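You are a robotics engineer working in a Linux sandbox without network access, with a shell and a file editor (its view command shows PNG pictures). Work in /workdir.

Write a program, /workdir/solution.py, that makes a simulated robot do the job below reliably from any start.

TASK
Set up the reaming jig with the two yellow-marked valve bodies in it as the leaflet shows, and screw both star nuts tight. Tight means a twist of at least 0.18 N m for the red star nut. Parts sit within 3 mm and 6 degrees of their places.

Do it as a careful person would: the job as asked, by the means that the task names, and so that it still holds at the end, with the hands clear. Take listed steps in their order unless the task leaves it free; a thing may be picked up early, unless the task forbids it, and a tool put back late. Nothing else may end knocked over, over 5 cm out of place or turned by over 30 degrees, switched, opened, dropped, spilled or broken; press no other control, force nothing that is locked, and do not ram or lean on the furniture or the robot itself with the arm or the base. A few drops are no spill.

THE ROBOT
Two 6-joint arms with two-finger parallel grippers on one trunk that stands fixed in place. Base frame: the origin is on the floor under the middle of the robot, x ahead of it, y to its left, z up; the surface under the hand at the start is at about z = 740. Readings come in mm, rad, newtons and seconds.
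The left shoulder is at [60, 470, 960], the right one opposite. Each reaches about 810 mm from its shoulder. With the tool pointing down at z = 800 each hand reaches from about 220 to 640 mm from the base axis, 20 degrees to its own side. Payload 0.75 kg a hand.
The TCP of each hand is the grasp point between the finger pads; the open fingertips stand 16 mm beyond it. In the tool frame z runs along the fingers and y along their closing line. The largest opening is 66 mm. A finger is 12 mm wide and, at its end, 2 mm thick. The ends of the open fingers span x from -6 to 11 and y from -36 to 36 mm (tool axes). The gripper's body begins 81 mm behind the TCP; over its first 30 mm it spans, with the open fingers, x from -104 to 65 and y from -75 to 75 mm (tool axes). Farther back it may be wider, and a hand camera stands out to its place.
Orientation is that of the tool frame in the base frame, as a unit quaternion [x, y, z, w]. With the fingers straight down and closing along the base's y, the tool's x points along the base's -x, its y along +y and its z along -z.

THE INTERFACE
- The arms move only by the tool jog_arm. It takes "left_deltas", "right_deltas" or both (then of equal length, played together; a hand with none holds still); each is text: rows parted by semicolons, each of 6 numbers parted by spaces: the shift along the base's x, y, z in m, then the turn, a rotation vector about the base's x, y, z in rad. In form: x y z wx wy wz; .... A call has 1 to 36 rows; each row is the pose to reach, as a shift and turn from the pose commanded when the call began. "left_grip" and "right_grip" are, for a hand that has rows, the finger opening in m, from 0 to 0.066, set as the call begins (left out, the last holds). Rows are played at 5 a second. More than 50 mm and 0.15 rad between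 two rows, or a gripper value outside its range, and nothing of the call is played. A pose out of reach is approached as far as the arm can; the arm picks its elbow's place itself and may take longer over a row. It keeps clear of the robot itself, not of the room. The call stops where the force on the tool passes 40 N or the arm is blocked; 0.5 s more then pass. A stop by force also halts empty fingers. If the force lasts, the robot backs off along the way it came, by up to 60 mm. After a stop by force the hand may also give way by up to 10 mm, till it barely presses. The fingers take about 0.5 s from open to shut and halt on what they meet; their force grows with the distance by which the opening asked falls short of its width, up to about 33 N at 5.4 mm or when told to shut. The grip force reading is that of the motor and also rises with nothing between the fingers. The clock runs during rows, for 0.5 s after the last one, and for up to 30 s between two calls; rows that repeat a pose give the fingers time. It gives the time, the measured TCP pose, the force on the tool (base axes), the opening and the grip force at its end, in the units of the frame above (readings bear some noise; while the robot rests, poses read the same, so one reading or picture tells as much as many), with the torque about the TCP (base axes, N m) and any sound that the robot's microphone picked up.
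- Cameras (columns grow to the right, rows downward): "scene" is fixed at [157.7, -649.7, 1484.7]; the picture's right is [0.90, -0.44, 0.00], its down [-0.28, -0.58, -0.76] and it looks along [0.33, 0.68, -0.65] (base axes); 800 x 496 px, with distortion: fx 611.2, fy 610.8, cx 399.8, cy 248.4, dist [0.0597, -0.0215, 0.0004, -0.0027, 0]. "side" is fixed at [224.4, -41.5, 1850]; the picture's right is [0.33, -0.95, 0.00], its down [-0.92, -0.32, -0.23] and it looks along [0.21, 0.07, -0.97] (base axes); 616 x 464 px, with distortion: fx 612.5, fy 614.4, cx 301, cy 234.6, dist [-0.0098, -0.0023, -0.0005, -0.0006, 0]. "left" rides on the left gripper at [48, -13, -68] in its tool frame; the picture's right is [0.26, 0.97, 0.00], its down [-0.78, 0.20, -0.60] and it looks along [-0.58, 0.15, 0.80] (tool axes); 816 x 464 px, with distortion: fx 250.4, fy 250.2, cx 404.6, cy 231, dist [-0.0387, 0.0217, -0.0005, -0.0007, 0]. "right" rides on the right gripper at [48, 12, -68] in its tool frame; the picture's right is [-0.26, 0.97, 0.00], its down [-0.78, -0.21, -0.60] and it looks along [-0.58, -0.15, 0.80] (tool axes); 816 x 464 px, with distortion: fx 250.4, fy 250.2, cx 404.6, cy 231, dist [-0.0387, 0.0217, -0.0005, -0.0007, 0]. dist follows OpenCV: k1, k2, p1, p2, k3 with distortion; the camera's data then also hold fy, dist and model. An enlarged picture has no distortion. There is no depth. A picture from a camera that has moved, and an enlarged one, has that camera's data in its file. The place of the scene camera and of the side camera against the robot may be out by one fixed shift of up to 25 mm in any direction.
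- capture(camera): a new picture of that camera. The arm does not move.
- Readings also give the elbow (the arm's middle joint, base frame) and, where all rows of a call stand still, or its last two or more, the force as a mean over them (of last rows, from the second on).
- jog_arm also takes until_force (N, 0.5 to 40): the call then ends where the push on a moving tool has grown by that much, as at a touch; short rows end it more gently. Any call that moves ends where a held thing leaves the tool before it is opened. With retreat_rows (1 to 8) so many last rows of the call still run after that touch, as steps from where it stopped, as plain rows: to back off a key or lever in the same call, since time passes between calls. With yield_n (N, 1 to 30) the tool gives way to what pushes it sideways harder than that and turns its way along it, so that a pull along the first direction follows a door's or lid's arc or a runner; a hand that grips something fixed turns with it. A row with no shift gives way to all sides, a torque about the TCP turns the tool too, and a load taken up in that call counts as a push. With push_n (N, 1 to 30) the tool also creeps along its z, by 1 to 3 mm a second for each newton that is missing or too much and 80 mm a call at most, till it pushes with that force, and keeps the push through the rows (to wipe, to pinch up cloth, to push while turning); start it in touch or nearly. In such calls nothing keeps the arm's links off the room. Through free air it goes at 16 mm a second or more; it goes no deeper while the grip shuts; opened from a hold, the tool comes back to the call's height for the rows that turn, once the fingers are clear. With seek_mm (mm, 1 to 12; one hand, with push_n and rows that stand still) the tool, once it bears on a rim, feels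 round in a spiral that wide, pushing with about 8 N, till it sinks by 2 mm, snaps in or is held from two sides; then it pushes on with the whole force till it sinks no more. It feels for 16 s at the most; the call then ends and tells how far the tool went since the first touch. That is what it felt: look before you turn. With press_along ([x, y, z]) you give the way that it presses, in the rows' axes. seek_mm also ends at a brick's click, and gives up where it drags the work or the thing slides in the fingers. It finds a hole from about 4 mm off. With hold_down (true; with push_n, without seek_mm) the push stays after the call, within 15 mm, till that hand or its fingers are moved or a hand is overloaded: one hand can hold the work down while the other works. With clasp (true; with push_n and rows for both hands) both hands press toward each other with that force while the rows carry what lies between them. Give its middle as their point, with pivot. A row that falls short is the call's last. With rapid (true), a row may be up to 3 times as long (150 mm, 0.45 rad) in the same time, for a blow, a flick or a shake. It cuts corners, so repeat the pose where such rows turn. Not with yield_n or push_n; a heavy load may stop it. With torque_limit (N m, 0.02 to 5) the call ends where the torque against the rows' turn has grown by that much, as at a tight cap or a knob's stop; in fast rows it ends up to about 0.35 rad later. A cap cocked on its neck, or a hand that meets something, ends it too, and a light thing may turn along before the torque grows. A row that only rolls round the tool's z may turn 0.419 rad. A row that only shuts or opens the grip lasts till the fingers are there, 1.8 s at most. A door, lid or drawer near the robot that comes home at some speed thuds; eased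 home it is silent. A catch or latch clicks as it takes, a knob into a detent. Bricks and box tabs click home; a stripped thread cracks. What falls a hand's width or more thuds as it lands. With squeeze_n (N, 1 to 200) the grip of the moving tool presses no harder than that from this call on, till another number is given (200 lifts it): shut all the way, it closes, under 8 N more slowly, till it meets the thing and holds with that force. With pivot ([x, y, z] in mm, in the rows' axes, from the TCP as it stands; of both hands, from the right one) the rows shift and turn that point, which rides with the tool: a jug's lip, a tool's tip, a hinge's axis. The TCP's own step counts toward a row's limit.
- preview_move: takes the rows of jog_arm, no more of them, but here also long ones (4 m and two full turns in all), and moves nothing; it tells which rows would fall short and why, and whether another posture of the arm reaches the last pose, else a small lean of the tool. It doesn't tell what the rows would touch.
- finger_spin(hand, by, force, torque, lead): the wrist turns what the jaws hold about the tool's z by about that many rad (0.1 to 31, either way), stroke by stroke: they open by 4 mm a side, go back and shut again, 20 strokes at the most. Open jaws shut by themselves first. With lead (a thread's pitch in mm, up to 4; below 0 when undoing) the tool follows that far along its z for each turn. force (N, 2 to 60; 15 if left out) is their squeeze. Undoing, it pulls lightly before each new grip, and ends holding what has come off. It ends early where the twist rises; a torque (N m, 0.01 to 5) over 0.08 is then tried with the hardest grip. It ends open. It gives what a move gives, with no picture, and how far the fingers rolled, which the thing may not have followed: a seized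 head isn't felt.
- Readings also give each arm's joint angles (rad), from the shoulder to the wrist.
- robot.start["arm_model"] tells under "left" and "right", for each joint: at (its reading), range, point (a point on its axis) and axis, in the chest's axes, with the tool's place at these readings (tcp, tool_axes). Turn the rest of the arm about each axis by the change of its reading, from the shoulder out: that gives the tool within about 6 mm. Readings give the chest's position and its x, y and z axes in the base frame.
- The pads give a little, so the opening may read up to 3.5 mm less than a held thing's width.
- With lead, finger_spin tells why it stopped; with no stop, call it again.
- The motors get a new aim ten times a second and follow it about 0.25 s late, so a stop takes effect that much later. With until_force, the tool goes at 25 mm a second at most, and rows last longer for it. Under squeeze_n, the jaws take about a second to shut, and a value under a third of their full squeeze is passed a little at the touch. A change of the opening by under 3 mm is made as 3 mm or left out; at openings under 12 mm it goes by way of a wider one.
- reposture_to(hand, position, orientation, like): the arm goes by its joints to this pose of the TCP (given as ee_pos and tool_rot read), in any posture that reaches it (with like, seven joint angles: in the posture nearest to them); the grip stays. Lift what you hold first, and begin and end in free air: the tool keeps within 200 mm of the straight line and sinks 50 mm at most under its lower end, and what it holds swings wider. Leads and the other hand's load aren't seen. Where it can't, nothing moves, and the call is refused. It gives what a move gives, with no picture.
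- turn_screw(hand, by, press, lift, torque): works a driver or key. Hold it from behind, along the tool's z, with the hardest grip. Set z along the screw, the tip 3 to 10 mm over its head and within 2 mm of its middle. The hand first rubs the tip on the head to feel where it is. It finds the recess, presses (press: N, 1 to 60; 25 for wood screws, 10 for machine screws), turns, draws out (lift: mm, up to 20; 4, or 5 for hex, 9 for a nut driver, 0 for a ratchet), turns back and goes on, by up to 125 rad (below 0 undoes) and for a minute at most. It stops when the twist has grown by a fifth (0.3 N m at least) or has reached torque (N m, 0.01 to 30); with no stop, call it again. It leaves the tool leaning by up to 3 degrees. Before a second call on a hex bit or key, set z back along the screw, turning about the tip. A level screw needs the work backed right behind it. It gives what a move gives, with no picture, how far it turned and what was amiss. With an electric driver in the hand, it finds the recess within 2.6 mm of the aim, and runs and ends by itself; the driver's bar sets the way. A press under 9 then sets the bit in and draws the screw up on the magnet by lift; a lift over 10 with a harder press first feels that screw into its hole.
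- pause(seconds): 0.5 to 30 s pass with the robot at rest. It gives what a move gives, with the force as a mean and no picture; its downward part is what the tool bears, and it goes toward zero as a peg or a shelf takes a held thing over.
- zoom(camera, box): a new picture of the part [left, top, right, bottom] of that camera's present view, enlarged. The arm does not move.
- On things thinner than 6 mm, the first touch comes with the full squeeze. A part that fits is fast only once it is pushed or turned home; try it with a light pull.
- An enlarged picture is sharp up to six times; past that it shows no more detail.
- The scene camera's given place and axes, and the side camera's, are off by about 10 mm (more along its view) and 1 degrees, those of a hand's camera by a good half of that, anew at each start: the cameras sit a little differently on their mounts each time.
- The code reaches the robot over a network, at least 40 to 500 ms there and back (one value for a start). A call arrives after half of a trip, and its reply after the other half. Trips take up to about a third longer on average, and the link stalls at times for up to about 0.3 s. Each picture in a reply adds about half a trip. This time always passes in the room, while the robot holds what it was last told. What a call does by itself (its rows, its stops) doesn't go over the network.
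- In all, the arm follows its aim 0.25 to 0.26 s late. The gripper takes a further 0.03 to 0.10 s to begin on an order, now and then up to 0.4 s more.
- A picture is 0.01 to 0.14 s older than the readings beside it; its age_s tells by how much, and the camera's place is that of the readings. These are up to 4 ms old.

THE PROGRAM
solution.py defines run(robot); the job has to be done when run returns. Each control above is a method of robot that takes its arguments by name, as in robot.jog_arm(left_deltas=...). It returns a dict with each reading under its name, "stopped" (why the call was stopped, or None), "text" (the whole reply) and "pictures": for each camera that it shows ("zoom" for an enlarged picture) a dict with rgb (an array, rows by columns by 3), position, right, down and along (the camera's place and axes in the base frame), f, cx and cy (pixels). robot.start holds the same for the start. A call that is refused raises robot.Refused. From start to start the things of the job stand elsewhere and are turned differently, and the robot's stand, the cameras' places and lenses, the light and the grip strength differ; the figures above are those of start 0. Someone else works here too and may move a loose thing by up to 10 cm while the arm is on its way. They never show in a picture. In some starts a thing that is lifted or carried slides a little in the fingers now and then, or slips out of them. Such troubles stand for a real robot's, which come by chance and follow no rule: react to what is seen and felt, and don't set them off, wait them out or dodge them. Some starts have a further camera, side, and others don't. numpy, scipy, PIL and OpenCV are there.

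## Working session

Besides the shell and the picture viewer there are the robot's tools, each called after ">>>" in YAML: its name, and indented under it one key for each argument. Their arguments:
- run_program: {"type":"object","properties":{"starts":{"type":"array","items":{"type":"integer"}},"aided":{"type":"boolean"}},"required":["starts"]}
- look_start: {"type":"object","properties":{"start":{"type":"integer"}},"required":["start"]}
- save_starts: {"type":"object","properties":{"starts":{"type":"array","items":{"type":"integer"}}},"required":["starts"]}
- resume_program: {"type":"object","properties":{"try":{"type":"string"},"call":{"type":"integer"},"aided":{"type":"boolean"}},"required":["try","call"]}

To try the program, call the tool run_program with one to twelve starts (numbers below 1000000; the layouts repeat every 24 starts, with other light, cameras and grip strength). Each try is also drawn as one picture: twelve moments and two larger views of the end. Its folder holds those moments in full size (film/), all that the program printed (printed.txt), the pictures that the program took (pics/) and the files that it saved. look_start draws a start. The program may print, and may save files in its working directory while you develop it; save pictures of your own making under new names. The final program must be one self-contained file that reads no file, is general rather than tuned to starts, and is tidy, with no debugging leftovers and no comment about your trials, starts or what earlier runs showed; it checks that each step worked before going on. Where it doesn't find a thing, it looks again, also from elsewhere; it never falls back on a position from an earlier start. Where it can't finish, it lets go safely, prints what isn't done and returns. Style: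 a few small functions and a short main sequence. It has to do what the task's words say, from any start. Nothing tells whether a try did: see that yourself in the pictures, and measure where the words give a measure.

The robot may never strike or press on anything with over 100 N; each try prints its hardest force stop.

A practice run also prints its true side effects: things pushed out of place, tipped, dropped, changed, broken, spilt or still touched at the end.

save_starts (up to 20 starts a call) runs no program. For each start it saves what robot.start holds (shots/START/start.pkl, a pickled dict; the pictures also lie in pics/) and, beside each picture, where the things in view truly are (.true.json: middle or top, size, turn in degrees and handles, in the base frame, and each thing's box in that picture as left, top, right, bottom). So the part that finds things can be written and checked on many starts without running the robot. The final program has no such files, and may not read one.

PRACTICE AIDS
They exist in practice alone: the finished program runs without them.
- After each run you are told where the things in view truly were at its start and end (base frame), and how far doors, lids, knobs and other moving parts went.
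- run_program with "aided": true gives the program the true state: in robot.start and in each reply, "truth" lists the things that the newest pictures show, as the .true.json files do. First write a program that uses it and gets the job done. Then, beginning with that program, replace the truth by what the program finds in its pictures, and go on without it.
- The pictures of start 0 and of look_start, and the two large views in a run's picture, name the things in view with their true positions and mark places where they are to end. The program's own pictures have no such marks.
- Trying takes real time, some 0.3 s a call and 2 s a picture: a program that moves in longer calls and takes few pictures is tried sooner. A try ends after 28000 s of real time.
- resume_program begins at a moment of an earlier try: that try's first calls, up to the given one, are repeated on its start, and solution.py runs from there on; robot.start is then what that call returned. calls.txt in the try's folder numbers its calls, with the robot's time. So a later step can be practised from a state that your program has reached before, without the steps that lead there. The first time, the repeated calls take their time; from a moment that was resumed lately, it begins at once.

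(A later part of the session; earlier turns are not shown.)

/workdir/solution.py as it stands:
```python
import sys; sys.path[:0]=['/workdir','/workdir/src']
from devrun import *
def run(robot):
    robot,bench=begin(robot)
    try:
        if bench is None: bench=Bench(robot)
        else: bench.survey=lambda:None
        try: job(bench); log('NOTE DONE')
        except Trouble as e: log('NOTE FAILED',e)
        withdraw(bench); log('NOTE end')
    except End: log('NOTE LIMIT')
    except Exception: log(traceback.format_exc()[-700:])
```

```bash
cd /workdir; ls -la; wc -l src/*.py final.py solution.py; ls runs | tail -30
```

```text
total 147220
drwxr-xr-x  20 agent agent     4096 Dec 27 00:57 .
drwxr-xr-x  22 root  root      4096 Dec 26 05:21 ..
drwx------   3 agent agent     4096 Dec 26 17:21 .config
drwxr-xr-x   2 agent agent     4096 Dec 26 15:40 __pycache__
-rw-r--r--   1 agent agent     1256 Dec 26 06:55 aims.py
-rw-r--r--   1 agent agent   557616 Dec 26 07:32 b8.pkl
-rw-r--r--   1 agent agent      348 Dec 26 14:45 build.py
-rw-r--r--   1 agent agent    65896 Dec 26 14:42 cal_030_start1.pkl
-rw-r--r--   1 agent agent    55761 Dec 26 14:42 cal_030_start2.pkl
-rw-r--r--   1 agent agent    99445 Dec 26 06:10 cal_all.pkl
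-rw-r--r--   1 agent agent      553 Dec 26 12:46 calls.py
-rw-r--r--   1 agent agent     1426 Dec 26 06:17 col1.py
-rw-r--r--   1 agent agent      783 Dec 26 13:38 crop.py
-rw-r--r--   1 agent agent     2381 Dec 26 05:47 dev.py
-rw-r--r--   1 agent agent      436 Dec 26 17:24 dev_solution.py
-rw-r--r--   1 agent agent     1660 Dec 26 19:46 dev_stress.py
-rw-r--r--   1 agent agent      575 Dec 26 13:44 devlog.py
-rw-r--r--   1 agent agent     2371 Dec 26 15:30 devrun.py
-rw-r--r--   1 agent agent     5930 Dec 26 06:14 dims.py
-rw-r--r--   1 agent agent     1461 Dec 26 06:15 dims2.py
-rw-r--r--   1 agent agent      132 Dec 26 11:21 ed.py
-rw-r--r--   1 agent agent      610 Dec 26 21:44 ends.py
-rw-r--r--   1 agent agent      514 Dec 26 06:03 ex1.py
-rw-r--r--   1 agent agent    98918 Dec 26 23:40 final.py
-rw-r--r--   1 agent agent    97569 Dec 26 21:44 final_039.py
-rw-r--r--   1 agent agent      832 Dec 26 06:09 fing0.py
-rw-r--r--   1 agent agent     3290 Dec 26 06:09 fing1.py
-rw-r--r--   1 agent agent 50143888 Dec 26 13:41 fits_029_start1.pkl
-rw-r--r--   1 agent agent 69490539 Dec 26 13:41 fits_029_start4.pkl
-rw-r--r--   1 agent agent  4133123 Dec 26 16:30 fr.pkl
-rw-r--r--   1 agent agent      972 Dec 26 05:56 fric.py
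-rw-r--r--   1 agent agent     1108 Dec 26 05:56 fric2.py
-rw-r--r--   1 agent agent     1340 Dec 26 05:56 fric3.py
-rw-r--r--   1 agent agent     1691 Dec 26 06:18 fric4.py
-rw-r--r--   1 agent agent      544 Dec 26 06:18 fric5.py
-rw-r--r--   1 agent agent     2253 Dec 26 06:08 hull.py
-rw-r--r--   1 agent agent  6961664 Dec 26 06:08 hull12.pkl
-rw-r--r--   1 agent agent  6961664 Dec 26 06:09 hull5.pkl
-rw-r--r--   1 agent agent     2262 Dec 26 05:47 kin.py
-rw-r--r--   1 agent agent 11168803 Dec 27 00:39 lag.pkl
-rw-r--r--   1 agent agent    74904 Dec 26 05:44 layouts.pkl
-rw-r--r--   1 agent agent     2690 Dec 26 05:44 layouts.py
-rw-r--r--   1 agent agent     1741 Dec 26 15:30 lg.py
-rw-r--r--   1 agent agent      513 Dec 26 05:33 m.py
-rw-r--r--   1 agent agent     1588 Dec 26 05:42 meas1.py
-rw-r--r--   1 agent agent     1499 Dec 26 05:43 meas2.py
-rw-r--r--   1 agent agent     1234 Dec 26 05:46 meas3.py
-rw-r--r--   1 agent agent     2399 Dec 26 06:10 meas4.py
-rw-r--r--   1 agent agent     2018 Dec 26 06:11 meas5.py
-rw-r--r--   1 agent agent     6425 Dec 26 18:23 mem.txt
-rw-r--r--   1 agent agent      642 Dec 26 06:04 mm.py
-rw-r--r--   1 agent agent      722 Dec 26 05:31 mont.py
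-rw-r--r--   1 agent agent      887 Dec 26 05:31 mont2.py
-rw-r--r--   1 agent agent     8478 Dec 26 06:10 mounts.pkl
-rw-r--r--   1 agent agent   232626 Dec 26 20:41 moved.pkl
-rw-r--r--   1 agent agent     1542 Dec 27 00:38 o1.txt
-rw-r--r--   1 agent agent     1542 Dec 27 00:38 o2.txt
drwxr-xr-x   2 agent agent     4096 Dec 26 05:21 pics
-rw-r--r--   1 agent agent    36128 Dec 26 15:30 prev.npy
-rw-r--r--   1 agent agent     1669 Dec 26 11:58 rec.py
-rw-r--r--   1 agent agent      256 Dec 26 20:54 resub.py
-rw-r--r--   1 agent agent      813 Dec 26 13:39 rp.py
drwxr-xr-x 168 agent agent     4096 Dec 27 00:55 runs
drwxr-xr-x   2 agent agent     4096 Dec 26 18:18 seats
drwxr-xr-x  26 agent agent     4096 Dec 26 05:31 shots
-rw-r--r--   1 agent agent      436 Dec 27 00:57 solution.py
drwxr-xr-x   3 agent agent     4096 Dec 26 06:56 src
drwxr-xr-x   3 agent agent     4096 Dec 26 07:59 src_015
drwxr-xr-x   3 agent agent     4096 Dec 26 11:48 src_022
drwxr-xr-x   3 agent agent     4096 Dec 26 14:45 src_030
drwxr-xr-x   3 agent agent     4096 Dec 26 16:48 src_034
drwxr-xr-x   3 agent agent     4096 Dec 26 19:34 src_037
drwxr-xr-x   3 agent agent     4096 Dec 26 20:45 src_038
drwxr-xr-x   3 agent agent     4096 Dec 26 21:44 src_039
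drwxr-xr-x   3 agent agent     4096 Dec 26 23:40 src_041
drwxr-xr-x   3 agent agent     4096 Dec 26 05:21 start0
drwxr-xr-x   2 agent agent     4096 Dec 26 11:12 sv
-rw-r--r--   1 agent agent      244 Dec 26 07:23 t1.py
-rw-r--r--   1 agent agent     2187 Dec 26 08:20 t10.py
-rw-r--r--   1 agent agent      443 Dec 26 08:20 t11.py
-rw-r--r--   1 agent agent     1668 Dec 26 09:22 t12.py
-rw-r--r--   1 agent agent      718 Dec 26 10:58 t13.py
-rw-r--r--   1 agent agent      699 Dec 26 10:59 t14.py
-rw-r--r--   1 agent agent      762 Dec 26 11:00 t15.py
-rw-r--r--   1 agent agent     1237 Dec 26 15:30 t16.py
-rw-r--r--   1 agent agent     1170 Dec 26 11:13 t17.py
-rw-r--r--   1 agent agent      801 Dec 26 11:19 t18.py
-rw-r--r--   1 agent agent     1402 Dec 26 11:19 t19.py
-rw-r--r--   1 agent agent      838 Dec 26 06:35 t2.py
-rw-r--r--   1 agent agent      707 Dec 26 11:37 t20.py
-rw-r--r--   1 agent agent     1585 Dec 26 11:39 t21.py
-rw-r--r--   1 agent agent      806 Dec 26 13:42 t22.py
-rw-r--r--   1 agent agent      712 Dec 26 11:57 t23.py
-rw-r--r--   1 agent agent      818 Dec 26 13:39 t24.py
-rw-r--r--   1 agent agent     1054 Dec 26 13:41 t25.py
-rw-r--r--   1 agent agent      944 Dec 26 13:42 t26.py
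-rw-r--r--   1 agent agent      503 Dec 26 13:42 t27.py
-rw-r--r--   1 agent agent     1305 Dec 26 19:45 t28.py
-rw-r--r--   1 agent agent     1121 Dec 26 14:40 t29.py
-rw-r--r--   1 agent agent     1122 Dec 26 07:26 t3.py
-rw-r--r--   1 agent agent     2320 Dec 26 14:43 t30.py
-rw-r--r--   1 agent agent      871 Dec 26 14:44 t31.py
-rw-r--r--   1 agent agent      730 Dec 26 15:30 t32.py
-rw-r--r--   1 agent agent     1021 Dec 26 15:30 t33.py
-rw-r--r--   1 agent agent      488 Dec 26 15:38 t34.py
-rw-r--r--   1 agent agent     1107 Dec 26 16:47 t35.py
-rw-r--r--   1 agent agent     1164 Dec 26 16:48 t36.py
-rw-r--r--   1 agent agent      957 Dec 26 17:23 t37.py
-rw-r--r--   1 agent agent      724 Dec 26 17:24 t38.py
-rw-r--r--   1 agent agent     1782 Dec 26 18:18 t39.py
-rw-r--r--   1 agent agent     1044 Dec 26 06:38 t4.py
-rw-r--r--   1 agent agent     1456 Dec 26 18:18 t40.py
-rw-r--r--   1 agent agent     1521 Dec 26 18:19 t41.py
-rw-r--r--   1 agent agent     1304 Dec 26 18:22 t42.py
-rw-r--r--   1 agent agent     1186 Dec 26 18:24 t43.py
-rw-r--r--   1 agent agent      657 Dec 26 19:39 t44.py
-rw-r--r--   1 agent agent      968 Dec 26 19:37 t45.py
-rw-r--r--   1 agent agent      883 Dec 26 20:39 t46.py
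-rw-r--r--   1 agent agent     1231 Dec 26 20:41 t47.py
-rw-r--r--   1 agent agent     1247 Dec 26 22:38 t48.py
-rw-r--r--   1 agent agent     1150 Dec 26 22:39 t49.py
-rw-r--r--   1 agent agent      369 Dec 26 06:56 t5.py
-rw-r--r--   1 agent agent     1773 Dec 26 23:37 t50.py
-rw-r--r--   1 agent agent      870 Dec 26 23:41 t51.py
-rw-r--r--   1 agent agent     1347 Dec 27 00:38 t52.py
-rw-r--r--   1 agent agent     1269 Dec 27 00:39 t53.py
-rw-r--r--   1 agent agent     1863 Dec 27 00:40 t54.py
-rw-r--r--   1 agent agent      943 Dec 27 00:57 t55.py
-rw-r--r--   1 agent agent      944 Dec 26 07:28 t6.py
-rw-r--r--   1 agent agent     1008 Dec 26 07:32 t7.py
-rw-r--r--   1 agent agent     1557 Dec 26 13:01 t8.py
-rw-r--r--   1 agent agent     1532 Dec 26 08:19 t9.py
-rw-r--r--   1 agent agent      498 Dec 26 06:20 t_arm.py
-rw-r--r--   1 agent agent      759 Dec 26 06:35 t_bench.py
-rw-r--r--   1 agent agent      926 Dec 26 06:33 t_plan.py
-rw-r--r--   1 agent agent     2403 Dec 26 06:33 t_see.py
-rw-r--r--   1 agent agent      411 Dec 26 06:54 tl.py
-rw-r--r--   1 agent agent      512 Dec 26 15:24 tq.py
drwxr-xr-x   2 agent agent     4096 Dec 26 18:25 view
-rw-r--r--   1 agent agent     7552 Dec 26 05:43 vis.py
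-rw-r--r--   1 agent agent     1386 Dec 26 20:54 wrap.py
   287 src/a_geo.py
   187 src/b_models.py
   230 src/c_arm.py
   299 src/d_see.py
   152 src/f_plan.py
   323 src/g_bench.py
   563 src/h_work.py
  2000 final.py
    12 solution.py
  4053 total
040_start220
040_start221
040_start222
040_start223
041_start173
041_start183
041_start189
041_start223
041_start224
041_start229
041_start231
041_start236
041_start245
041_start247
041_start255
041_start260
042_start312
042_start313
042_start314
042_start315
042_start316
042_start317
042_start318
042_start319
042_start320
042_start321
042_start322
042_start323
043_start320
044_start320
```

```bash
cd /workdir; cat src/f_plan.py; cat src/c_arm.py
```

```text
from d_see import *  #dev


# ---------------------------------------------------------------- choosing grasps and ways

SLANTS = (8, 16, 23, 30, 37, 41, 45, 50, 55, 67, 80, 90, 127, 135, 143)
LEANS = np.radians([0, *(k * slant for slant in SLANTS for k in (1, -1)), 180])
PAD = np.array([PAD_X, 0, TIP - 3])
TAKING_PLAY, PUTTING_PLAY, EXTRA_MOVE = 14., 6., 2.5
AT_A_PINCH = np.array([0, .065, .1, 0, .13, 0])
Move = namedtuple('Move', 'source target arm width grasp take put cost')


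@lru_cache
def grasps(kind):
    """The ways to hold a thing: the tool's poses in the thing's frame, and the widths there."""
    tools = [tool_pose((0, 0, height + 3 * math.cos(lean) + 5 * abs(math.sin(lean))), yaw, lean) @ pose(-PAD)
             for (yaw, _, height), lean in product(kind.holds, LEANS)]
    return np.array(tools), np.repeat([width for _, width, _ in kind.holds], len(LEANS))


@lru_cache
def variants(kind, askew):
    """For each grasp, the tool's poses that give it and their extra costs.

    They differ by the thing's symmetry; askew, also by small turns that the thing follows as the fingers shut.
    """
    roll = 13 * DEG if kind.holds[0][2] > 5 else 5 * DEG
    tweaks = list(product((0, roll, -roll), (0, .33, -.33) if kind is VEE else (0,))) if askew else [(0, 0)]
    turns = np.array([spin(0, 0, 2 * PI * k / kind.turns) for k in range(kind.turns)])
    pads = grasps(kind)[0] @ pose(PAD)
    tools = [turns[:, None] @ spin(0, 0, skew) @ pads @ pose((0, 0, -9 * abs(r)), turn(r, 0, 0)) @ pose(-PAD)
             for r, skew in tweaks]
    costs = [1.5 * (r != 0) + 2.5 * (skew != 0) for r, skew in tweaks]
    return np.concatenate(tools).swapaxes(0, 1), np.repeat(costs, kind.turns)


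def room(arm, tool, gap, points, ceiling=25.):
    """How far the hand stays from the table and from the points."""
    fingers, palm, back = finger_shape(round(gap)), palm_shape(arm.side), inv(tool)
    tips = apply(tool, np.concatenate(fingers.corners[::2]))[:, 2].min()
    lowest = apply(tool, np.concatenate(palm.corners + fingers.corners[1::2]))[:, 2].min()
    points = points[points[:, 2] > min(tips - 1, lowest - ceiling)]
    inside = apply(back, points)
    return min(fingers.distance(inside[points[:, 2] > tips - 1], ceiling), palm.distance(inside, ceiling + 4) - 4,
               lowest - TABLE - 4, ceiling if tips > TABLE - 2.5 else -1)


def cramp(arm, tool, width, play, points, rise):
    """What tight room costs at a grasp and on the way up, and how much wider than the thing the fingers open there."""
    options = [(np.inf, play)]
    for play, extra in ((play, 0), (PUTTING_PLAY, 8)):
        if min(options)[0] > extra:
            space = room(arm, tool, width + play, points, 12.)
            if space > -3:
                space = min(space, room(arm, raised(tool, rise / 2), width + play, points, max(space, 1)))
            if space > -3:
                options.append((extra + ((6 / (space + .5)) ** 2 - .23 if space > 1 else 24 - 8 * space), play))
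    return min(options)


def strain(arm, tools, rise):
    """How awkward it is for the arm to work at each of these tool poses and straight above it."""
    costs, fair = np.full(tools.shape[:-2], np.inf), (np.abs(tools[..., 2, 1]) < .4) & (tools[..., 2, 2] < 0)
    if fair.any():
        tools = tools[fair]
        low, high = arm.solve(tools), arm.solve(raised(tools, rise))
        margin = np.minimum(np.minimum(low, high) - LOWEST, HIGHEST - np.maximum(low, high))
        sight = tools[:, 2, :3] @ unit(PAD - arm.mount[:3, 3])
        cost = (np.arccos(-tools[:, 2, 2].clip(-1, 1)) / (45 * DEG)) ** 2 + (np.maximum(0., sight + .75) / .35) ** 2
        cost += (np.maximum(1 - margin / .35, 0) ** 2).sum(1) * 1.5 + (np.maximum(1 - margin[:, 2] / .2, 0) * 2) ** 2
        cost += (low[:, 5] / 4) ** 2 + 10 * (margin.min(1) < 0)
        possible = (margin > -AT_A_PINCH).all(1) & (np.abs(low - high).max(1) < .6)
        possible &= arm.aloft(tools, 15) & arm.aloft(tools @ pose((0, 0, -20)), 5)
        costs[fair] = np.where(possible, cost, np.inf)
    return costs


class Station:
    """A place where a thing is taken or put down, with the cost of each arm's grasps there.

    The costs start as the arm's strain alone; what tight room adds is worked out as it is needed.
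    """

    def __init__(self, bench, kind, place, points, entry, play=TAKING_PLAY, seat=None, thing=None):
        self.arms, self.kind, self.place, self.play, self.seat, self.thing = bench.arms, kind, place, play, seat, thing
        self.entry, self.rise = entry, max(22., entry + 14)
        self.points = points[norm(points[:, :2] - place[:2, 3], axis=1) < 280]
        self.own = apply(place, kind.shape.skin())
        tools, extra = variants(kind, thing is not None)
        self.tools, extra = place @ tools, extra + 3 * (place[2, 2] < .9)
        self.costs = np.concatenate([strain(arm, self.tools, self.rise) + extra + bench.grudge(arm, self.tools)
                                     for arm in self.arms])
        self.least, self.checked = self.costs.min(1), np.zeros(self.costs.shape, bool)

    def choice(self, k):
        """The arm, the grasp's number and the tool's pose of a row's cheapest variant."""
        side, index = divmod(k, len(self.tools))
        return self.arms[side], index, self.tools[index, self.costs[k].argmin()]

    def confirm(self, k):
        """Whether a row's cost is final; if not, works out more of it."""
        (arm, index, tool), best = self.choice(k), self.costs[k].argmin()
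        if self.checked[k, best]:
            return True
        if palm_shape(arm.side).distance(apply(inv(tool), self.own), 6) > 5:
            self.costs[k, best] += cramp(arm, tool, grasps(self.kind)[1][index], self.play, self.points, self.rise)[0]
        else:
            self.costs[k, best] = np.inf
        self.least[k], self.checked[k, best] = self.costs[k].min(), True
        return False

    def ease(self):
        """The cost of the best of all grasps here."""
        while self.least.min() < np.inf and not self.confirm(self.least.argmin()):
            pass
        return self.least.min()


def cheapest_chain(sources, stops, seat, direct):
    """By the costs as they stand: the legs from a source by way of stops to a seat, as (from, to, row)."""
    stations = [seat, *stops]
    table = np.array([station.least for station in stations])
    ahead = np.r_[0, np.full(len(stops), np.inf)]
    for _ in range(3):
        ahead[1:] = (table[1:] + (table + ahead[:, None]).min(0)).min(1) + EXTRA_MOVE
    table += ahead[:, None]
    choices = table if direct else np.r_[np.full_like(table[:1], np.inf), table[1:]]
    here, legs = min(sources, key=lambda source: (source.least + choices.min(0)).min()), []
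    while here is not seat:
        total = choices + here.least
        if total.min() == np.inf:
            return []
        i, k = np.unravel_index(total.argmin(), total.shape)
        legs.append((here, stations[i], k))
        here, choices = stations[i], table
    return legs


def route(sources, stops, seat, direct=True):
    """The first move on the cheapest way from one of the sources to a seat, with the cost of the whole way; or None."""
    while True:
        legs = cheapest_chain(sources, stops, seat, direct)
        if not legs:
            return None
        if all(station.confirm(k) for *ends, k in legs for station in ends):
            source, target, k = legs[0]
            (arm, index, take), put = source.choice(k), target.choice(k)[2]
            turned = source.costs[k].argmin() % source.kind.turns
            cost = sum(a.least[row] + b.least[row] + EXTRA_MOVE for a, b, row in legs) - EXTRA_MOVE
            width, grasp = grasps(source.kind)[1][index], variants(source.kind, False)[0][index, turned]
            return Move(source, target, arm, width, grasp, take, put, cost)
from b_models import *  #dev


# ---------------------------------------------------------------- the arms

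SIDES = {'left': 1, 'right': -1}
DOWN = pose(axes=np.diag([-1., 1, -1]))
UPPER_ARM, FOREARM, HAND, CROOK = math.hypot(60, 300), 300., 200., math.atan2(60, 300)
LOWEST, HIGHEST = np.array([-1.6, -1.5, .55, -2.6, .3, -2.95]), np.array([1.6, 1.15, 2.9, 2.6, 2.1, 2.95])
SAG = np.array([0, 2.8, 1.8, 9, 9, 9]) / 1000
STICK, STICK_LOADED = np.array([2.8, 4, 7, 3, 4.4, 3]) / 1000, np.array([0, 1.45, 0, 0, 0, 0]) / 1000
TRUNK, CHEST = 185., 160.
LEAST_MOVE = np.array([.8, 1, 1.5, 2, 2, 2]) / 1000


def links(side, q):
    """The frames of the six joints and of the tool."""
    steps = [((60, 470 * side, 960), (0, 0, -side * q[0])), ((0, 0, 0), (0, q[1], 0)),
             ((60, 0, 300), (0, q[2] - PI / 2, 0)), ((FOREARM, 0, 0), (-side * q[3], 0, 0)),
             ((0, 0, 0), (0, q[4], 0)), ((0, 0, 0), (-side * q[5], 0, 0)), ((HAND, 0, 0), (0, PI / 2, 0))]
    frames = [np.eye(4)]
    for place, rotation in steps:
        frames.append(frames[-1] @ pose(place, turn(*rotation)))
    return frames[1:]


def joints_for(side, T, least_elbow=.4):
    """The elbow-up joint angles for a tool pose or an array of them; out of reach, the arm points at it."""
    x, y, z = np.moveaxis(T[..., :3, 3] - HAND * T[..., :3, 2] - (60, 470 * side, 960), -1, 0)
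    stretch = (x * x + y * y + z * z - UPPER_ARM ** 2 - FOREARM ** 2) / (2 * UPPER_ARM * FOREARM)
    bend, yaw = np.arccos(np.clip(stretch, -1, math.cos(least_elbow - CROOK))), np.arctan2(y, x)
    rise = np.arctan2(z, np.hypot(x, y)) + np.arctan2(FOREARM * np.sin(bend), UPPER_ARM + FOREARM * np.cos(bend))
    M = Rotation.from_euler('ZY', np.c_[np.ravel(yaw), np.ravel(bend - rise)]).inv().as_matrix()
    M = M.reshape(*T.shape[:-2], 3, 3) @ T[..., :3, :3]
    return np.stack([-side * yaw, PI / 2 - CROOK - rise, bend + CROOK, -side * np.arctan2(M[..., 1, 2], -M[..., 2, 2]),
                     np.arccos(M[..., 0, 2].clip(-1, 1)), -side * np.arctan2(M[..., 0, 1], -M[..., 0, 0])], -1)


def joint_twists(side, frames):
    """How each joint moves the tool, as twists in the base frame."""
    axes = [-side * frames[0][:3, 2], frames[1][:3, 1], frames[2][:3, 1],
            -side * frames[3][:3, 0], frames[4][:3, 1], -side * frames[5][:3, 0]]
    return np.c_[np.cross([F[:3, 3] for F in frames[:6]], axes), axes].T


def tool_pose(place, yaw=0., lean=0.):
    """Fingers down, leaning away from the camera's side; at yaw 0 the camera is on the robot's side."""
    return flat(*place, yaw) @ spin(0, -lean, 0) @ DOWN


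class Arm:
    """One arm, steered by its joint readings against sag and friction, and calibrated by its camera."""

    def __init__(self, robot, name):
        self.robot, self.name, self.side = robot, name, SIDES[name]
        self.read(robot.start)
        self.aim, self.edge, self.bias, self.slack = None, np.zeros(6), np.zeros(6), np.zeros(6)
        self.opening, self.held, self.grasp, self.partner, self.adrift = 66., None, None, None, True
        self.mount = inv(links(self.side, self.q)[-1]) @ View(robot.start['pictures'][name]).told
        self.errors = np.zeros(15)
        self.doubt = spread(.03, .015, .015, .05, .03, .03, 15, 15, .5, .5, .3, 1.5, .004, .004, .004)
        self.parking = tool_pose((290, 480 * self.side, 1020))

    def read(self, reply):
        angles = np.delete(reply[self.name + '_joint angles'], 2)

        def misfit(q):
            frames = links(self.side, q)
            return np.r_[(q - angles) / .0003, (frames[-1][:3, 3] - reply[self.name + '_ee_pos']) / .04,
                         (frames[2][:3, 3] - reply[self.name + '_elbow']) / .06]
        self.q = least_squares(misfit, angles, method='lm', max_nfev=21).x
        self.gap, self.reply = reply[self.name + '_finger_gap'], reply

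    def tool(self, q=None):
        """Where the fingers truly are at these joint readings."""
        q = self.q if q is None else q
        return pose(self.errors[6:9]) @ links(self.side, q + self.errors[:6])[-1] @ twist(self.errors[9:])

    def solve(self, T, least_elbow=.4):
        T = pose(-self.errors[6:9]) @ T @ inv(twist(self.errors[9:]))
        return joints_for(self.side, T, least_elbow + self.errors[2]) - self.errors[:6]

    def lifted(self, q, level):
        """Joint angles that hold the tool at a height straight above where these do, or as nearly as the joints can."""
        T = self.tool(q)
        change = self.solve(raised(T, level - T[2, 3]), min(.8, q[2])) - q
        return np.clip(q + (change + PI) % (2 * PI) - PI, LOWEST - .15, HIGHEST + .1)

    def allows(self, q, spare=0.):
        return ((q > LOWEST - spare) & (q < HIGHEST + spare)).all(-1)

    def aloft(self, tool, margin=0.):
        """Whether the hand and the wrist keep off the robot's trunk, its shoulders and the table."""
        corners = np.concatenate(palm_shape(self.side).corners)
        x, y, z = np.moveaxis(tool[..., :3, :3] @ corners.T + tool[..., :3, 3:], -2, 0)
        return ((np.hypot(x, y) > TRUNK + margin) & ((x > CHEST + margin / 2) | (z > 960)) & (z > TABLE + 4)).all(-1)

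    def uncertainty(self, q, frame):
        """How the calibration errors move the hand, as twists in a frame, and the covariance of that."""
        frames = links(self.side, q + self.errors[:6])
        hand = adjoint(inv(frame) @ self.tool(q))
        J = np.c_[adjoint(inv(frame)) @ np.c_[joint_twists(self.side, frames), np.eye(6, 3)], hand]
        return J, J @ self.doubt @ J.T + hand @ spread(.6, .6, .6, .003, .003, .003) @ hand.T

    def learn(self, J, prior, shift, posterior):
        """Takes in that the hand was seen off its reckoned pose by a twist."""
        gain = self.doubt @ J.T @ inv(prior)
        self.errors = self.errors + gain @ shift
        self.doubt = self.doubt - gain @ (prior - posterior) @ gain.T

    def give(self, q):
        """How far each joint sags under its load, and half the width of its friction band."""
        frames = links(self.side, q)
        at = [F[:3, 3] for F in frames]
        weights = [(1, (at[1] + at[2]) / 2, 7.8), (2, (at[2] + at[3]) / 2, 7.4),
                   (5, apply(frames[6], (-12, 0, -120)), 8.3), (5, at[6], self.held.kind.weight if self.held else 0)]
        twists = joint_twists(self.side, frames)
        torque = sum(-w / 1000 * (twists[2] + twists[3] * p[1] - twists[4] * p[0]) * (np.arange(6) <= last)
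                     for last, p, w in weights)
        return SAG * torque, STICK + STICK_LOADED * np.abs(torque) + self.slack

    def order(self, control, **arguments):
        try:
            self.read(getattr(self.robot, control)(**arguments))
        except self.robot.Refused as refusal:
            self.aim, self.adrift = self.q - self.give(self.q)[0], True
            raise Trouble(f'the robot refused: {refusal}') from None

    def fell_short(self):
        """Whether rows were out of reach, other than a first row by a slight turn, as after a hard twist."""
        text = self.reply['text']
        return 'out of reach' in text and not re.search(r'can: row 1 \([^)]* 0\.0 mm and 0\.0\d+ rad', text)

    def play(self, aims, opening=None, **options):
        """Sends joint aims as rows. After a stop, the pose commanded to either arm is only roughly known."""
        if opening is not None:
            self.opening = opening
            options[self.name + '_grip'] = opening / 1000
        for first in range(0, len(aims), 36):
            start, rows = links(self.side, self.aim)[-1], []
            for self.aim in aims[first:first + 36]:
                T = links(self.side, self.aim)[-1]
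                row = np.r_[(T[:3, 3] - start[:3, 3]) / 1000, untwist(T @ inv(start))[3:]]
                rows.append(' '.join(f'{value:.6f}' for value in row))
            self.order('jog_arm', **{self.name + '_deltas': '; '.join(rows)}, **options)
            if self.reply['stopped'] or self.fell_short():
                self.aim, self.edge, self.adrift, self.partner.adrift = self.q.copy(), np.zeros(6), True, True
                raise Trouble(self.reply['stopped'] or 'the arm fell short')

    def pace(self, a, b, step):
        """Joint angles from a to b, in rows that the robot takes; shorter ones with the arm stretched out."""
        n = 1
        while True:
            path = [a + (b - a) * k / n for k in range(n + 1)]
            poses = [links(self.side, q)[-1] for q in path]
            moves = np.array([untwist(inv(A) @ B) for A, B in zip(poses, poses[1:])])
            bend = min(a[2], b[2]) - CROOK
            need = max(norm(moves[:, :3], axis=1).max() / min(step, 12 + 22 * bend ** 2),
                       norm(moves[:, 3:], axis=1).max() / .135,
                       abs(b[2] - a[2]) / n / (.02 + .12 * bend))
            if need <= 1:
                return path[1:]
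            n = math.ceil(n * need)

    def follow(self, path, step=40., opening=None, hold=1, touching=False, **options):
        """Goes through joint readings, each joint leading by its friction and sag."""
        last, aims, moved = self.q, [self.aim], np.zeros(6, bool)
        for q in path:
            sag, stick = self.give(q)
            moves = np.abs(q - last) > LEAST_MOVE
            self.edge, moved = np.where(moves, np.sign(q - last), self.edge), moved | moves
            self.bias = self.bias * math.exp(-(norm(q - last) / .35) ** 2)
            aims += self.pace(aims[-1], np.where(moved, q - sag + self.edge * stick + self.bias, aims[0]), step)
            last = np.where(moves, q, last)
        self.play(aims[1:] + aims[-1:] * hold, opening, **options)
        if not touching:
            short = moved * np.clip(path[-1] - self.q, -.012, .012)
            self.bias = self.bias + .4 * short
            # Overshooting sets a joint hunting, so the lead shrinks more readily than it grows.
            lag = self.edge * short * (not self.adrift)
            self.slack = np.clip(self.slack + np.where(lag > 0, .07, .14) * lag, -.002, .008)

    def repose(self, q):
        """Goes to joint angles through free air, and so comes to know the commanded pose."""
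        T = links(self.side, q)[-1]
        self.order('reposture_to', hand=self.name, position=T[:3, 3].tolist(), like=np.insert(q, 2, 0).tolist(),
                   orientation=Rotation.from_matrix(T[:3, :3]).as_quat().tolist())
        self.aim, self.edge, self.bias, self.adrift = q, np.zeros(6), np.zeros(6), False

    def miss(self, T, point=(PAD_X, 0, TIP)):
        """How far a point of the hand is from where the tool pose T would have it."""
        return apply(T, point) - apply(self.tool(), point)

    def slide(self, T, step=12., **options):
        """Goes straight to a tool pose."""
        now = self.tool()
        n = int(norm(T[:3, 3] - now[:3, 3]) / 25) + 1
        move = untwist(inv(now) @ T)
        path = [self.solve(now @ twist(move * k / n)) for k in range(1, n + 1)]
        if not all(self.allows(q, .14) for q in path):
            raise Trouble('out of reach')
        self.follow(path, step, **options)

    def settle(self, T, across=.7, upright=1.5, point=(PAD_X, 0, TIP), tries=6):
        """Corrects until a point of the hand is at its place."""
        for _ in range(tries):
            miss = self.miss(T, point)
            if norm(miss[:2]) < across and abs(miss[2]) < upright and norm(untwist(inv(T) @ self.tool())[3:]) < .012:
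                return
            self.slide(T)
            log('   settle', self.miss(T, point))  #dev

    def ease(self, T):
        """Goes to a tool pose from pressing on something."""
        log('NOTE ease')  #dev
        self.bias = np.zeros(6)
        self.slide(T, touching=True)

    def empty(self):
        """Whether the fingers have closed on nothing."""
        return self.gap < self.opening + 2 or 'left the tool' in str(self.reply.get('stopped'))

    def grip(self, opening):
        self.play([self.aim] * 4, opening)

    def look(self):
        """A picture by the hand's camera, with the joint readings and the hand as it shows in it."""
        view = View(self.robot.capture(camera=self.name)['pictures'][self.name])
        view.arm, view.q, view.hand = self, self.q, finger_shape(round(self.gap, 1))
        return view
```

```bash
cd /workdir; sed -n 1,330p src/g_bench.py
```

```text
from f_plan import *  #dev


# ---------------------------------------------------------------- the bench

SURVEY = [(290, 420, 1040, -15, -5), (470, 400, 1040, -15, 3), (540, 300, 1050, -15, 12), (500, 130, 1040, -15, 15),
          (470, 170, 1010, -75, 8), (380, 120, 1030, -20, 0), (290, 100, 1030, -15, -5)]
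SURVEY_CHANGES = [(0, 0), (40, -25), (-30, 20)]
LOOSE = [FULL_RACK, VEE, VALVE, BRIDGE, BUSH, WASHER, NUT]


class Bench:
    """The two arms, and what they have seen of the table."""

    def __init__(self, robot):
        self.arms = tuple(Arm(robot, name) for name in SIDES)
        self.arms[0].partner, self.arms[1].partner = self.arms[::-1]
        self.jig, self.things, self.failures = None, [], []
        self.last, self.fallen, self.upset, self.swings = np.array([450., 0, TABLE]), None, set(), [0, .6, -.6]
        self.cells = np.array([[(x, y, TABLE) for y in range(-850, 850, 10)] for x in range(200, 1000, 10)])
        self.bare, self.taken, self.pale = np.zeros((3, *self.cells.shape[:2]))

    def loose(self, kind=None):
        return [thing for thing in self.things if thing.seat is None and kind in (None, thing.kind)]

    def built(self, kind=None):
        return [thing for thing in self.things if thing.seat is not None and kind in (None, thing.kind)]

    def complete(self, kind):
        return len(self.loose(kind) + self.built(kind)) >= len(kind.seats)

    def holes(self, kind):
        """The seats and rack holes for a kind that are not known to be filled."""
        places = [self.jig.place @ seat for seat in kind.seats]
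        places += [rack.place @ hole for rack in self.loose(RACK) for hole in RACK_HOLES if kind is PILLAR]
        return [place for place in places
                if all(norm(thing.place[:3, 3] - place[:3, 3]) > 15 for thing in self.things if thing.kind is kind)]

    def on_table(self, point):
        return (np.abs(apply(inv(self.jig.place), point))[:2] < (600, 380)).all()

    def floors(self):
        """The flat things that another may come to lie on, each with its half size and the height of its top."""
        bridges = [(thing, (146, 20), thing.place[2, 3] + 12)
                   for thing in self.things if thing.kind is BRIDGE and thing.upright]
        return [(self.jig, (150, 50), TABLE + PLATE), *bridges]

    def floor(self, point):
        """The height of the bridge, the jig's plate or the table under a point."""
        return max((top for thing, size, top in self.floors()
                    if (np.abs(apply(inv(thing.place), point))[:2] < size).all() and point[2] > top - 3), default=TABLE)

    def grudge(self, arm, tools):
        """An extra cost for tool poses like those at which an arm has failed."""
        def like(T):
            return (norm(tools[..., :3, 3] - T[:3, 3], axis=-1) < 25) & ((tools * T)[..., :3, :3].sum((-1, -2)) > 2.9)
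        return sum(3. * like(T) for failed, T in self.failures if failed is arm)

    def carried(self, view):
        return [Thing(view.arm.held.kind, view.arm.tool(view.q) @ view.arm.grasp)] if view.arm.held else []

    def others(self, view, *things):
        """What may hide these things in a picture."""
        return in_view(view, [t for t in (self.jig, *self.things, *self.carried(view)) if t not in things])

    def walls(self):
        """Points round whatever large things stand behind the jig; the white leaflet leans back."""
        blocked = (self.taken > 0) & (self.bare == 0) & (self.cells[..., 0] > self.jig.place[0, 3] + 50)
        blocked = cv2.morphologyEx(blocked.astype(np.uint8), cv2.MORPH_OPEN, np.ones((5, 5), np.uint8))
        rim = blocked > cv2.erode(blocked, np.ones((5, 5), np.uint8))
        lean = .52 * (cv2.blur(self.pale * blocked, (7, 7)) > .4 * cv2.blur(self.taken * blocked, (7, 7)))[rim]
        return np.concatenate([self.cells[rim] + np.outer(lean, (height, 0, 0)) + (0, 0, height)
                               for height in range(0, 261, 10)])

    def points(self, *without):
        """Points on all that the hand must keep off."""
        things = [thing for thing in (self.jig, *self.things) if thing not in without]
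        return np.concatenate([self.walls()] + [apply(thing.place, thing.kind.shape.skin()) for thing in things])

    def note(self, view):
        """Brings the loose things up to date with a picture."""
        masks, back = colours(view), inv(camera(view))
        known = [self.jig, *self.built(), *self.carried(view)]
        hidden = covered(view, in_view(view, known), 3)
        for thing in self.loose():
            whole, seen = view.outline(thing.kind.shape, back @ thing.place), apply(back, thing.middle)
            shown = whole & ~hidden
            if shown.sum() > max(40, .6 * whole.sum()) and view.inside(view.pixels(seen), 8):
                if masks['mat'][shown].mean() > .85:
                    log('  gone', thing.kind.name, thing.place)  #dev
                    self.things.remove(thing)
                elif masks[thing.kind.colour][shown].mean() > .7 and thing.doubt < 1.3 * norm(seen):
                    known += [thing] * (thing.kind not in (RACK, PILLAR))
        for new in sightings(view, masks, [kind for kind in LOOSE if kind not in self.upset], known):
            if new.kind is not FULL_RACK:
                self.enter(new)
            elif self.enter(Thing(RACK, new.place, new.doubt)):
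                for hole in RACK_HOLES:
                    place, share = refine(view, PILLAR, new.place @ hole, in_view(view, known), 1.5, 1.)
                    if share > .45:
                        self.enter(Thing(PILLAR, place, new.doubt))

    def chart(self, view):
        """Counts for each cell of the table how often it showed bare mat, something else, and something pale."""
        masks, hidden = colours(view), covered(view, self.others(view), 4)
        seen = apply(inv(camera(view)), self.cells)
        uv = view.pixels(seen)
        ok = view.inside(uv) & (norm(seen, axis=2) < 2.2 * np.minimum(seen[..., 2], camera(view)[2, 3] - TABLE))
        u, v = (uv * ok[..., None]).round().astype(int).transpose(2, 0, 1)
        self.bare += ok & ~hidden[v, u] & (cv2.erode(masks['mat'].view(np.uint8), np.ones((3, 3), np.uint8)) > 0)[v, u]
        self.taken += ok & ~hidden[v, u] & ~masks['mat'][v, u]
        self.pale += ok & ~hidden[v, u] & masks['steel'][v, u]

    def enter(self, new):
        """Takes a sighting into the list of things, unless a better one or a much larger thing holds its place."""
        rivals = [thing for thing in self.loose()
                  if thing.kind is new.kind is RACK or thing.overlaps(new) and {thing.kind, new.kind} != {RACK, PILLAR}]
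        beaten = any(thing.doubt * new.kind.radius < new.doubt * thing.kind.radius for thing in rivals)
        if beaten or not self.on_table(new.middle):
            return False
        same = next((thing for thing in rivals if thing.kind is new.kind), None)
        self.things = [thing for thing in self.things if thing is same or thing not in rivals]
        if same:
            same.place, same.doubt = new.kind.turned(new.place, same.place), new.doubt
        else:
            log('  new', new.kind.name, new.place, new.doubt, [t.kind.name for t in rivals])  #dev
            self.things.append(new)
        return True

    def align(self, view, reach=8):
        """Calibrates an arm on the jig with the pillars and the bridge that are in it."""
        firm, shape = self.built(PILLAR) + self.built(BRIDGE), Shape().add(JIG.shape, np.eye(4))
        for thing in firm:
            shape.add(thing.kind.shape, thing.seat)
        return calibrate(view, self.jig.place, shape, self.others(view, self.jig, *firm), reach)

    def look(self, arm):
        """Takes a picture and learns from it. view.jig is the jig as the hand now reckons it, if it shows."""
        view = arm.look()
        view.jig = self.align(view)
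        self.note(view)
        self.chart(view)
        return view

    def clear(self, arm, q, points, gap):
        """Whether the hand and its load can travel at these joint angles."""
        tool = raised(arm.tool(q), -15)
        near = points[norm(points[:, :2] - tool[:2, 3], axis=1) < 260]
        if arm.held:
            kind, place = arm.held.kind, tool @ arm.grasp
            height = apply(place, kind.corners)[:, 2].min() - TABLE
            if height < 10 or kind.shape.distance(apply(inv(place), near), 10) < 8:
                return False
        return (arm.held or tool[2, 3] > TABLE + 65) and room(arm, tool, gap, near, 10) > 8 and arm.aloft(tool)

    def travel(self, arm, goal, opening=None):
        """Takes a hand to a tool pose; the other hand makes way first."""
        if norm(arm.partner.tool()[:3, 3] - arm.partner.parking[:3, 3]) > 60:
            self.travel_alone(arm.partner, arm.partner.parking)
        self.travel_alone(arm, goal, opening)

    def travel_alone(self, arm, goal, opening=None):
        """Takes a hand up, across no higher than the things below it require, and down."""
        points, gap = self.points(), max(arm.gap, opening or 0)

        def least_level(q):
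            for level in np.arange(min(arm.tool(q)[2, 3], 1090), 1100, 15):
                if self.clear(arm, arm.lifted(q, level), points, gap):
                    return level
            raise Trouble('no free way')

        def column(q, level):
            foot = arm.tool(q)[2, 3]
            return [arm.lifted(q, z) for z in np.linspace(foot, level, math.ceil(abs(level - foot) / 30) + 1)]

        way = [arm.q, *arm.pace(arm.q, arm.solve(goal), 20)]
        steps = np.arange(len(way))
        levels = ([least_level(q) for q in way] - 14 * (np.abs(steps - steps[:, None]) - 2).clip(0)).max(1)
        up, down = column(way[0], levels[0])[1:], column(way[-1], levels[-1])[-2::-1]
        if up and (opening is not None or arm.adrift):
            arm.follow(up, 30)
            up = []
        if arm.adrift:
            with suppress(Trouble):
                arm.repose(arm.q - arm.give(arm.q)[0])
        arm.follow(up + [arm.lifted(q, level) for q, level in zip(way, levels)][1:], opening=opening, touching=True)
        arm.follow(down or way[-1:], 25, hold=2)

    def calibrate(self, arm):
        """Looks the table over from high up until the jig shows, and calibrates the arm on it."""
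        views = []
        for shift, swing in SURVEY_CHANGES:
            for x, y, z, yaw, lean in SURVEY:
                tool = tool_pose((x + shift, y * arm.side, z), (yaw + swing) * DEG * arm.side, lean * DEG)
                arm.follow([np.clip(arm.solve(tool), LOWEST - .15, HIGHEST)], hold=2)
                views.append(arm.look())
            arm.follow([arm.solve(arm.parking)])
            arm.mount = find_mount(views)
            found = find_jig(views)
            if found:
                break
        else:
            raise Trouble('the jig was not found')
        best, T = found
        if self.jig is None:
            seen = camera(best) @ T
            self.jig = Thing(JIG, flat(*seen[:2, 3], TABLE + PLATE, math.atan2(seen[1, 0], seen[0, 0])))
            log('jig', self.jig.place)  #dev
        calibrate(best, self.jig.place, JIG.shape, in_view(best, []), 4, T)
        for view in sorted(views, key=lambda view: norm(view.q - best.q))[1:]:
            self.align(view, 16)
        log(arm.name, np.degrees(arm.errors[:6]), arm.errors[6:12])  #dev
        return views

    def survey(self):
        for arm in self.arms:
            arm.repose(arm.solve(raised(arm.parking, 30)))
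        views = [view for arm in self.arms for view in self.calibrate(arm)]
        for step, view in product((self.note, self.chart), views):
            step(view)
        for kind in STEPS:
            self.search(kind)

    def look_at(self, spot, swing, slant, distance):
        """Looks at a spot with the nearer hand, slanting from above and turned from its outward direction."""
        arm, points = self.arms[int(spot[1] < 0)], self.points()
        outward = math.atan2(spot[1] - 470 * arm.side, spot[0] - 60) + swing
        eye = apply(flat(*spot, outward), distance * np.array([-math.sin(slant), 0, math.cos(slant)]))
        tool = tool_pose(eye, outward, slant - 18 * DEG) @ pose(-arm.mount[:3, 3])
        for rise in range(0, 200, 15):
            q = np.clip(arm.solve(raised(tool, rise), .8), LOWEST, HIGHEST)
            if self.clear(arm, q, points, 66.):
                self.travel(arm, arm.tool(q), 66.)
                return self.look(arm)
        raise Trouble('no place to look from')

    def strangers(self, view, kind):
        """The patches of a kind's colour and size, on the mat or the jig, that no known thing accounts for."""
        masks, back, under = colours(view), inv(camera(view)), [thing for thing, _, _ in self.floors()]
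        hidden = covered(view, [*self.others(view, *under), (studs_shape(), back @ self.jig.place)], 3)
        mask = masks[kind.colour]
        jig, bridge = view.outline(JIG.shape, back @ self.jig.place, 2), covered(view, in_view(view, under[1:]), 2)
        if kind.colour == 'brass':
            mask = mask | masks['metal'] & ~jig
        if kind.colour == 'steel':
            mask = grown(shrunk(mask & (shrunk(bridge, 4) | ~bridge & ~jig), 1), 1)
            mask = shrunk(grown(mask | marks(view, back @ self.jig.place) & ~grown(hidden | bridge, 2), 5), 5)
        for blob in blobs(mask, hidden, 5):
            spots = [spot_of(view, blob, top + 10) for _, _, top in self.floors()]
            spot = next((spot for spot in spots[::-1] if self.floor(spot) > spot[2] - 15),
                        spot_of(view, blob, TABLE + 10))
            around = grown(blob, 7) & ~grown(blob, 3) & ~hidden
            scale = apply(back, spot)[2] / view.focal[0]
            size = np.count_nonzero(blob) * (scale / kind.radius) ** 2
            sized = .2 < size < 8 and shrunk(blob, int(3.5 / max(scale, .1))).any()
            apart = np.count_nonzero((masks['mat'] | jig | bridge) & around) > .65 * np.count_nonzero(around) + 10
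            if sized and apart and self.on_table(spot) and masks[kind.colour][blob].mean() > .04:
                yield spot, Sight(view, blob, hidden | bridge & (spot is not spots[-1]), self.others(view))

    def check_stands(self, view, kind):
        """Takes in steel things that no colour sets off: one in a hole, or a pillar of which only the collar shows."""
        others, stands = self.others(view), self.holes(kind)
        if kind is PILLAR:
            collars = [blob for blob in blobs(colours(view)['steel'], covered(view, others, 3))
                       if np.count_nonzero(blob) < 1500]
            stands += [flat(*spot_of(view, collar, TABLE + 19)[:2], TABLE) @ kind.rests[0] for collar in collars]
        for stand in stands:
            seen = apply(inv(camera(view)) @ stand, kind.middle)
            if norm(seen) < 330 and view.inside(view.pixels(seen), 30) and not self.complete(kind):
                place, share = refine(view, kind, stand, others, 1.5, 1.)
                log('NOTE stand', stand, share, norm(seen)) if share > .5 else 0  #dev
                if share > .6:
                    self.enter(Thing(kind, place, norm(seen)))

    def examine(self, kind, spot, glimpse, side):
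        """Looks at a patch from three sides, and takes in the thing that lies there in whatever way."""
        sights = []
        for swing in sorted((0, .9, -.9), key=lambda swing: abs(swing - side)):
            with suppress(Trouble):
                view = self.look_at(spot, swing, 42 * DEG, max(220, 2 * kind.radius))
                dev.snap(view, self, 'examine')  #dev
                near = [sight for place, sight in self.strangers(view, kind) if norm(place - spot) < 25 + kind.radius]
                sights += sorted(near, key=lambda sight: -np.count_nonzero(sight.blob))[:1]
            if not sights:
                return
        sights += [] if sights[1:] else [glimpse]
        score, place = pose_from(kind, sights, {self.floor(spot), self.floor(crossing(sights))})
        log('NOTE examined', len(sights), score, place, None if place is None else place[2, :3], dev.truth(kind, place))  #dev
        if score > (.57 if kind is PILLAR else .6):
            self.things.append(Thing(kind, place))
            dev.snap(sights[-1].view, self, 'found')  #dev

    def lose(self, thing):
        """Forgets where a thing is. From now on, those of its kind are not taken to stand upright."""
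        self.things = [other for other in self.things if other is not thing]
        self.last, self.fallen = thing.middle, thing.kind
        self.upset.add(thing.kind)

    def search(self, kind):
        """Looks for the missing things of a kind, first where one was last and then all over the table."""
        jig, near, examined = self.jig.place[:3, 3], np.r_[self.last[:2], TABLE], []
        spots = [(near, 0, 280), (near, .8, 330), (near, -.8, 330)]
        side = math.copysign(1, near[1])
        spots += [(jig + (20, 120 * end, 0), -.8 * end, 260) for end in (side, -side) if self.fallen]
        spots += [(jig + (x, y * side, -PLATE), self.swings[0], 350)
                  for y in (110, 330, -110, -330) for x in (-130, 110)]
        for spot, swing, distance in spots:
            if self.complete(kind):
                break
            with suppress(Trouble):
                view = self.look_at(np.maximum(spot, (330, -700, 0)), swing, 22 * DEG, distance)
                dev.snap(view, self, 'search')  #dev
                if kind.colour == 'steel':
                    self.check_stands(view, kind)
                for place, sight in sorted(self.strangers(view, kind),
                                           key=lambda stranger: norm(stranger[0] - near))[:2]:
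                    if not self.complete(kind) and all(norm(place - other) > 20 for other in examined):
                        examined.append(place)
                        self.examine(kind, place, sight, swing)
        else:
            self.swings = np.roll(self.swings, 1)
            self.upset -= {kind} if self.fallen is None else set()
        self.fallen = None
```

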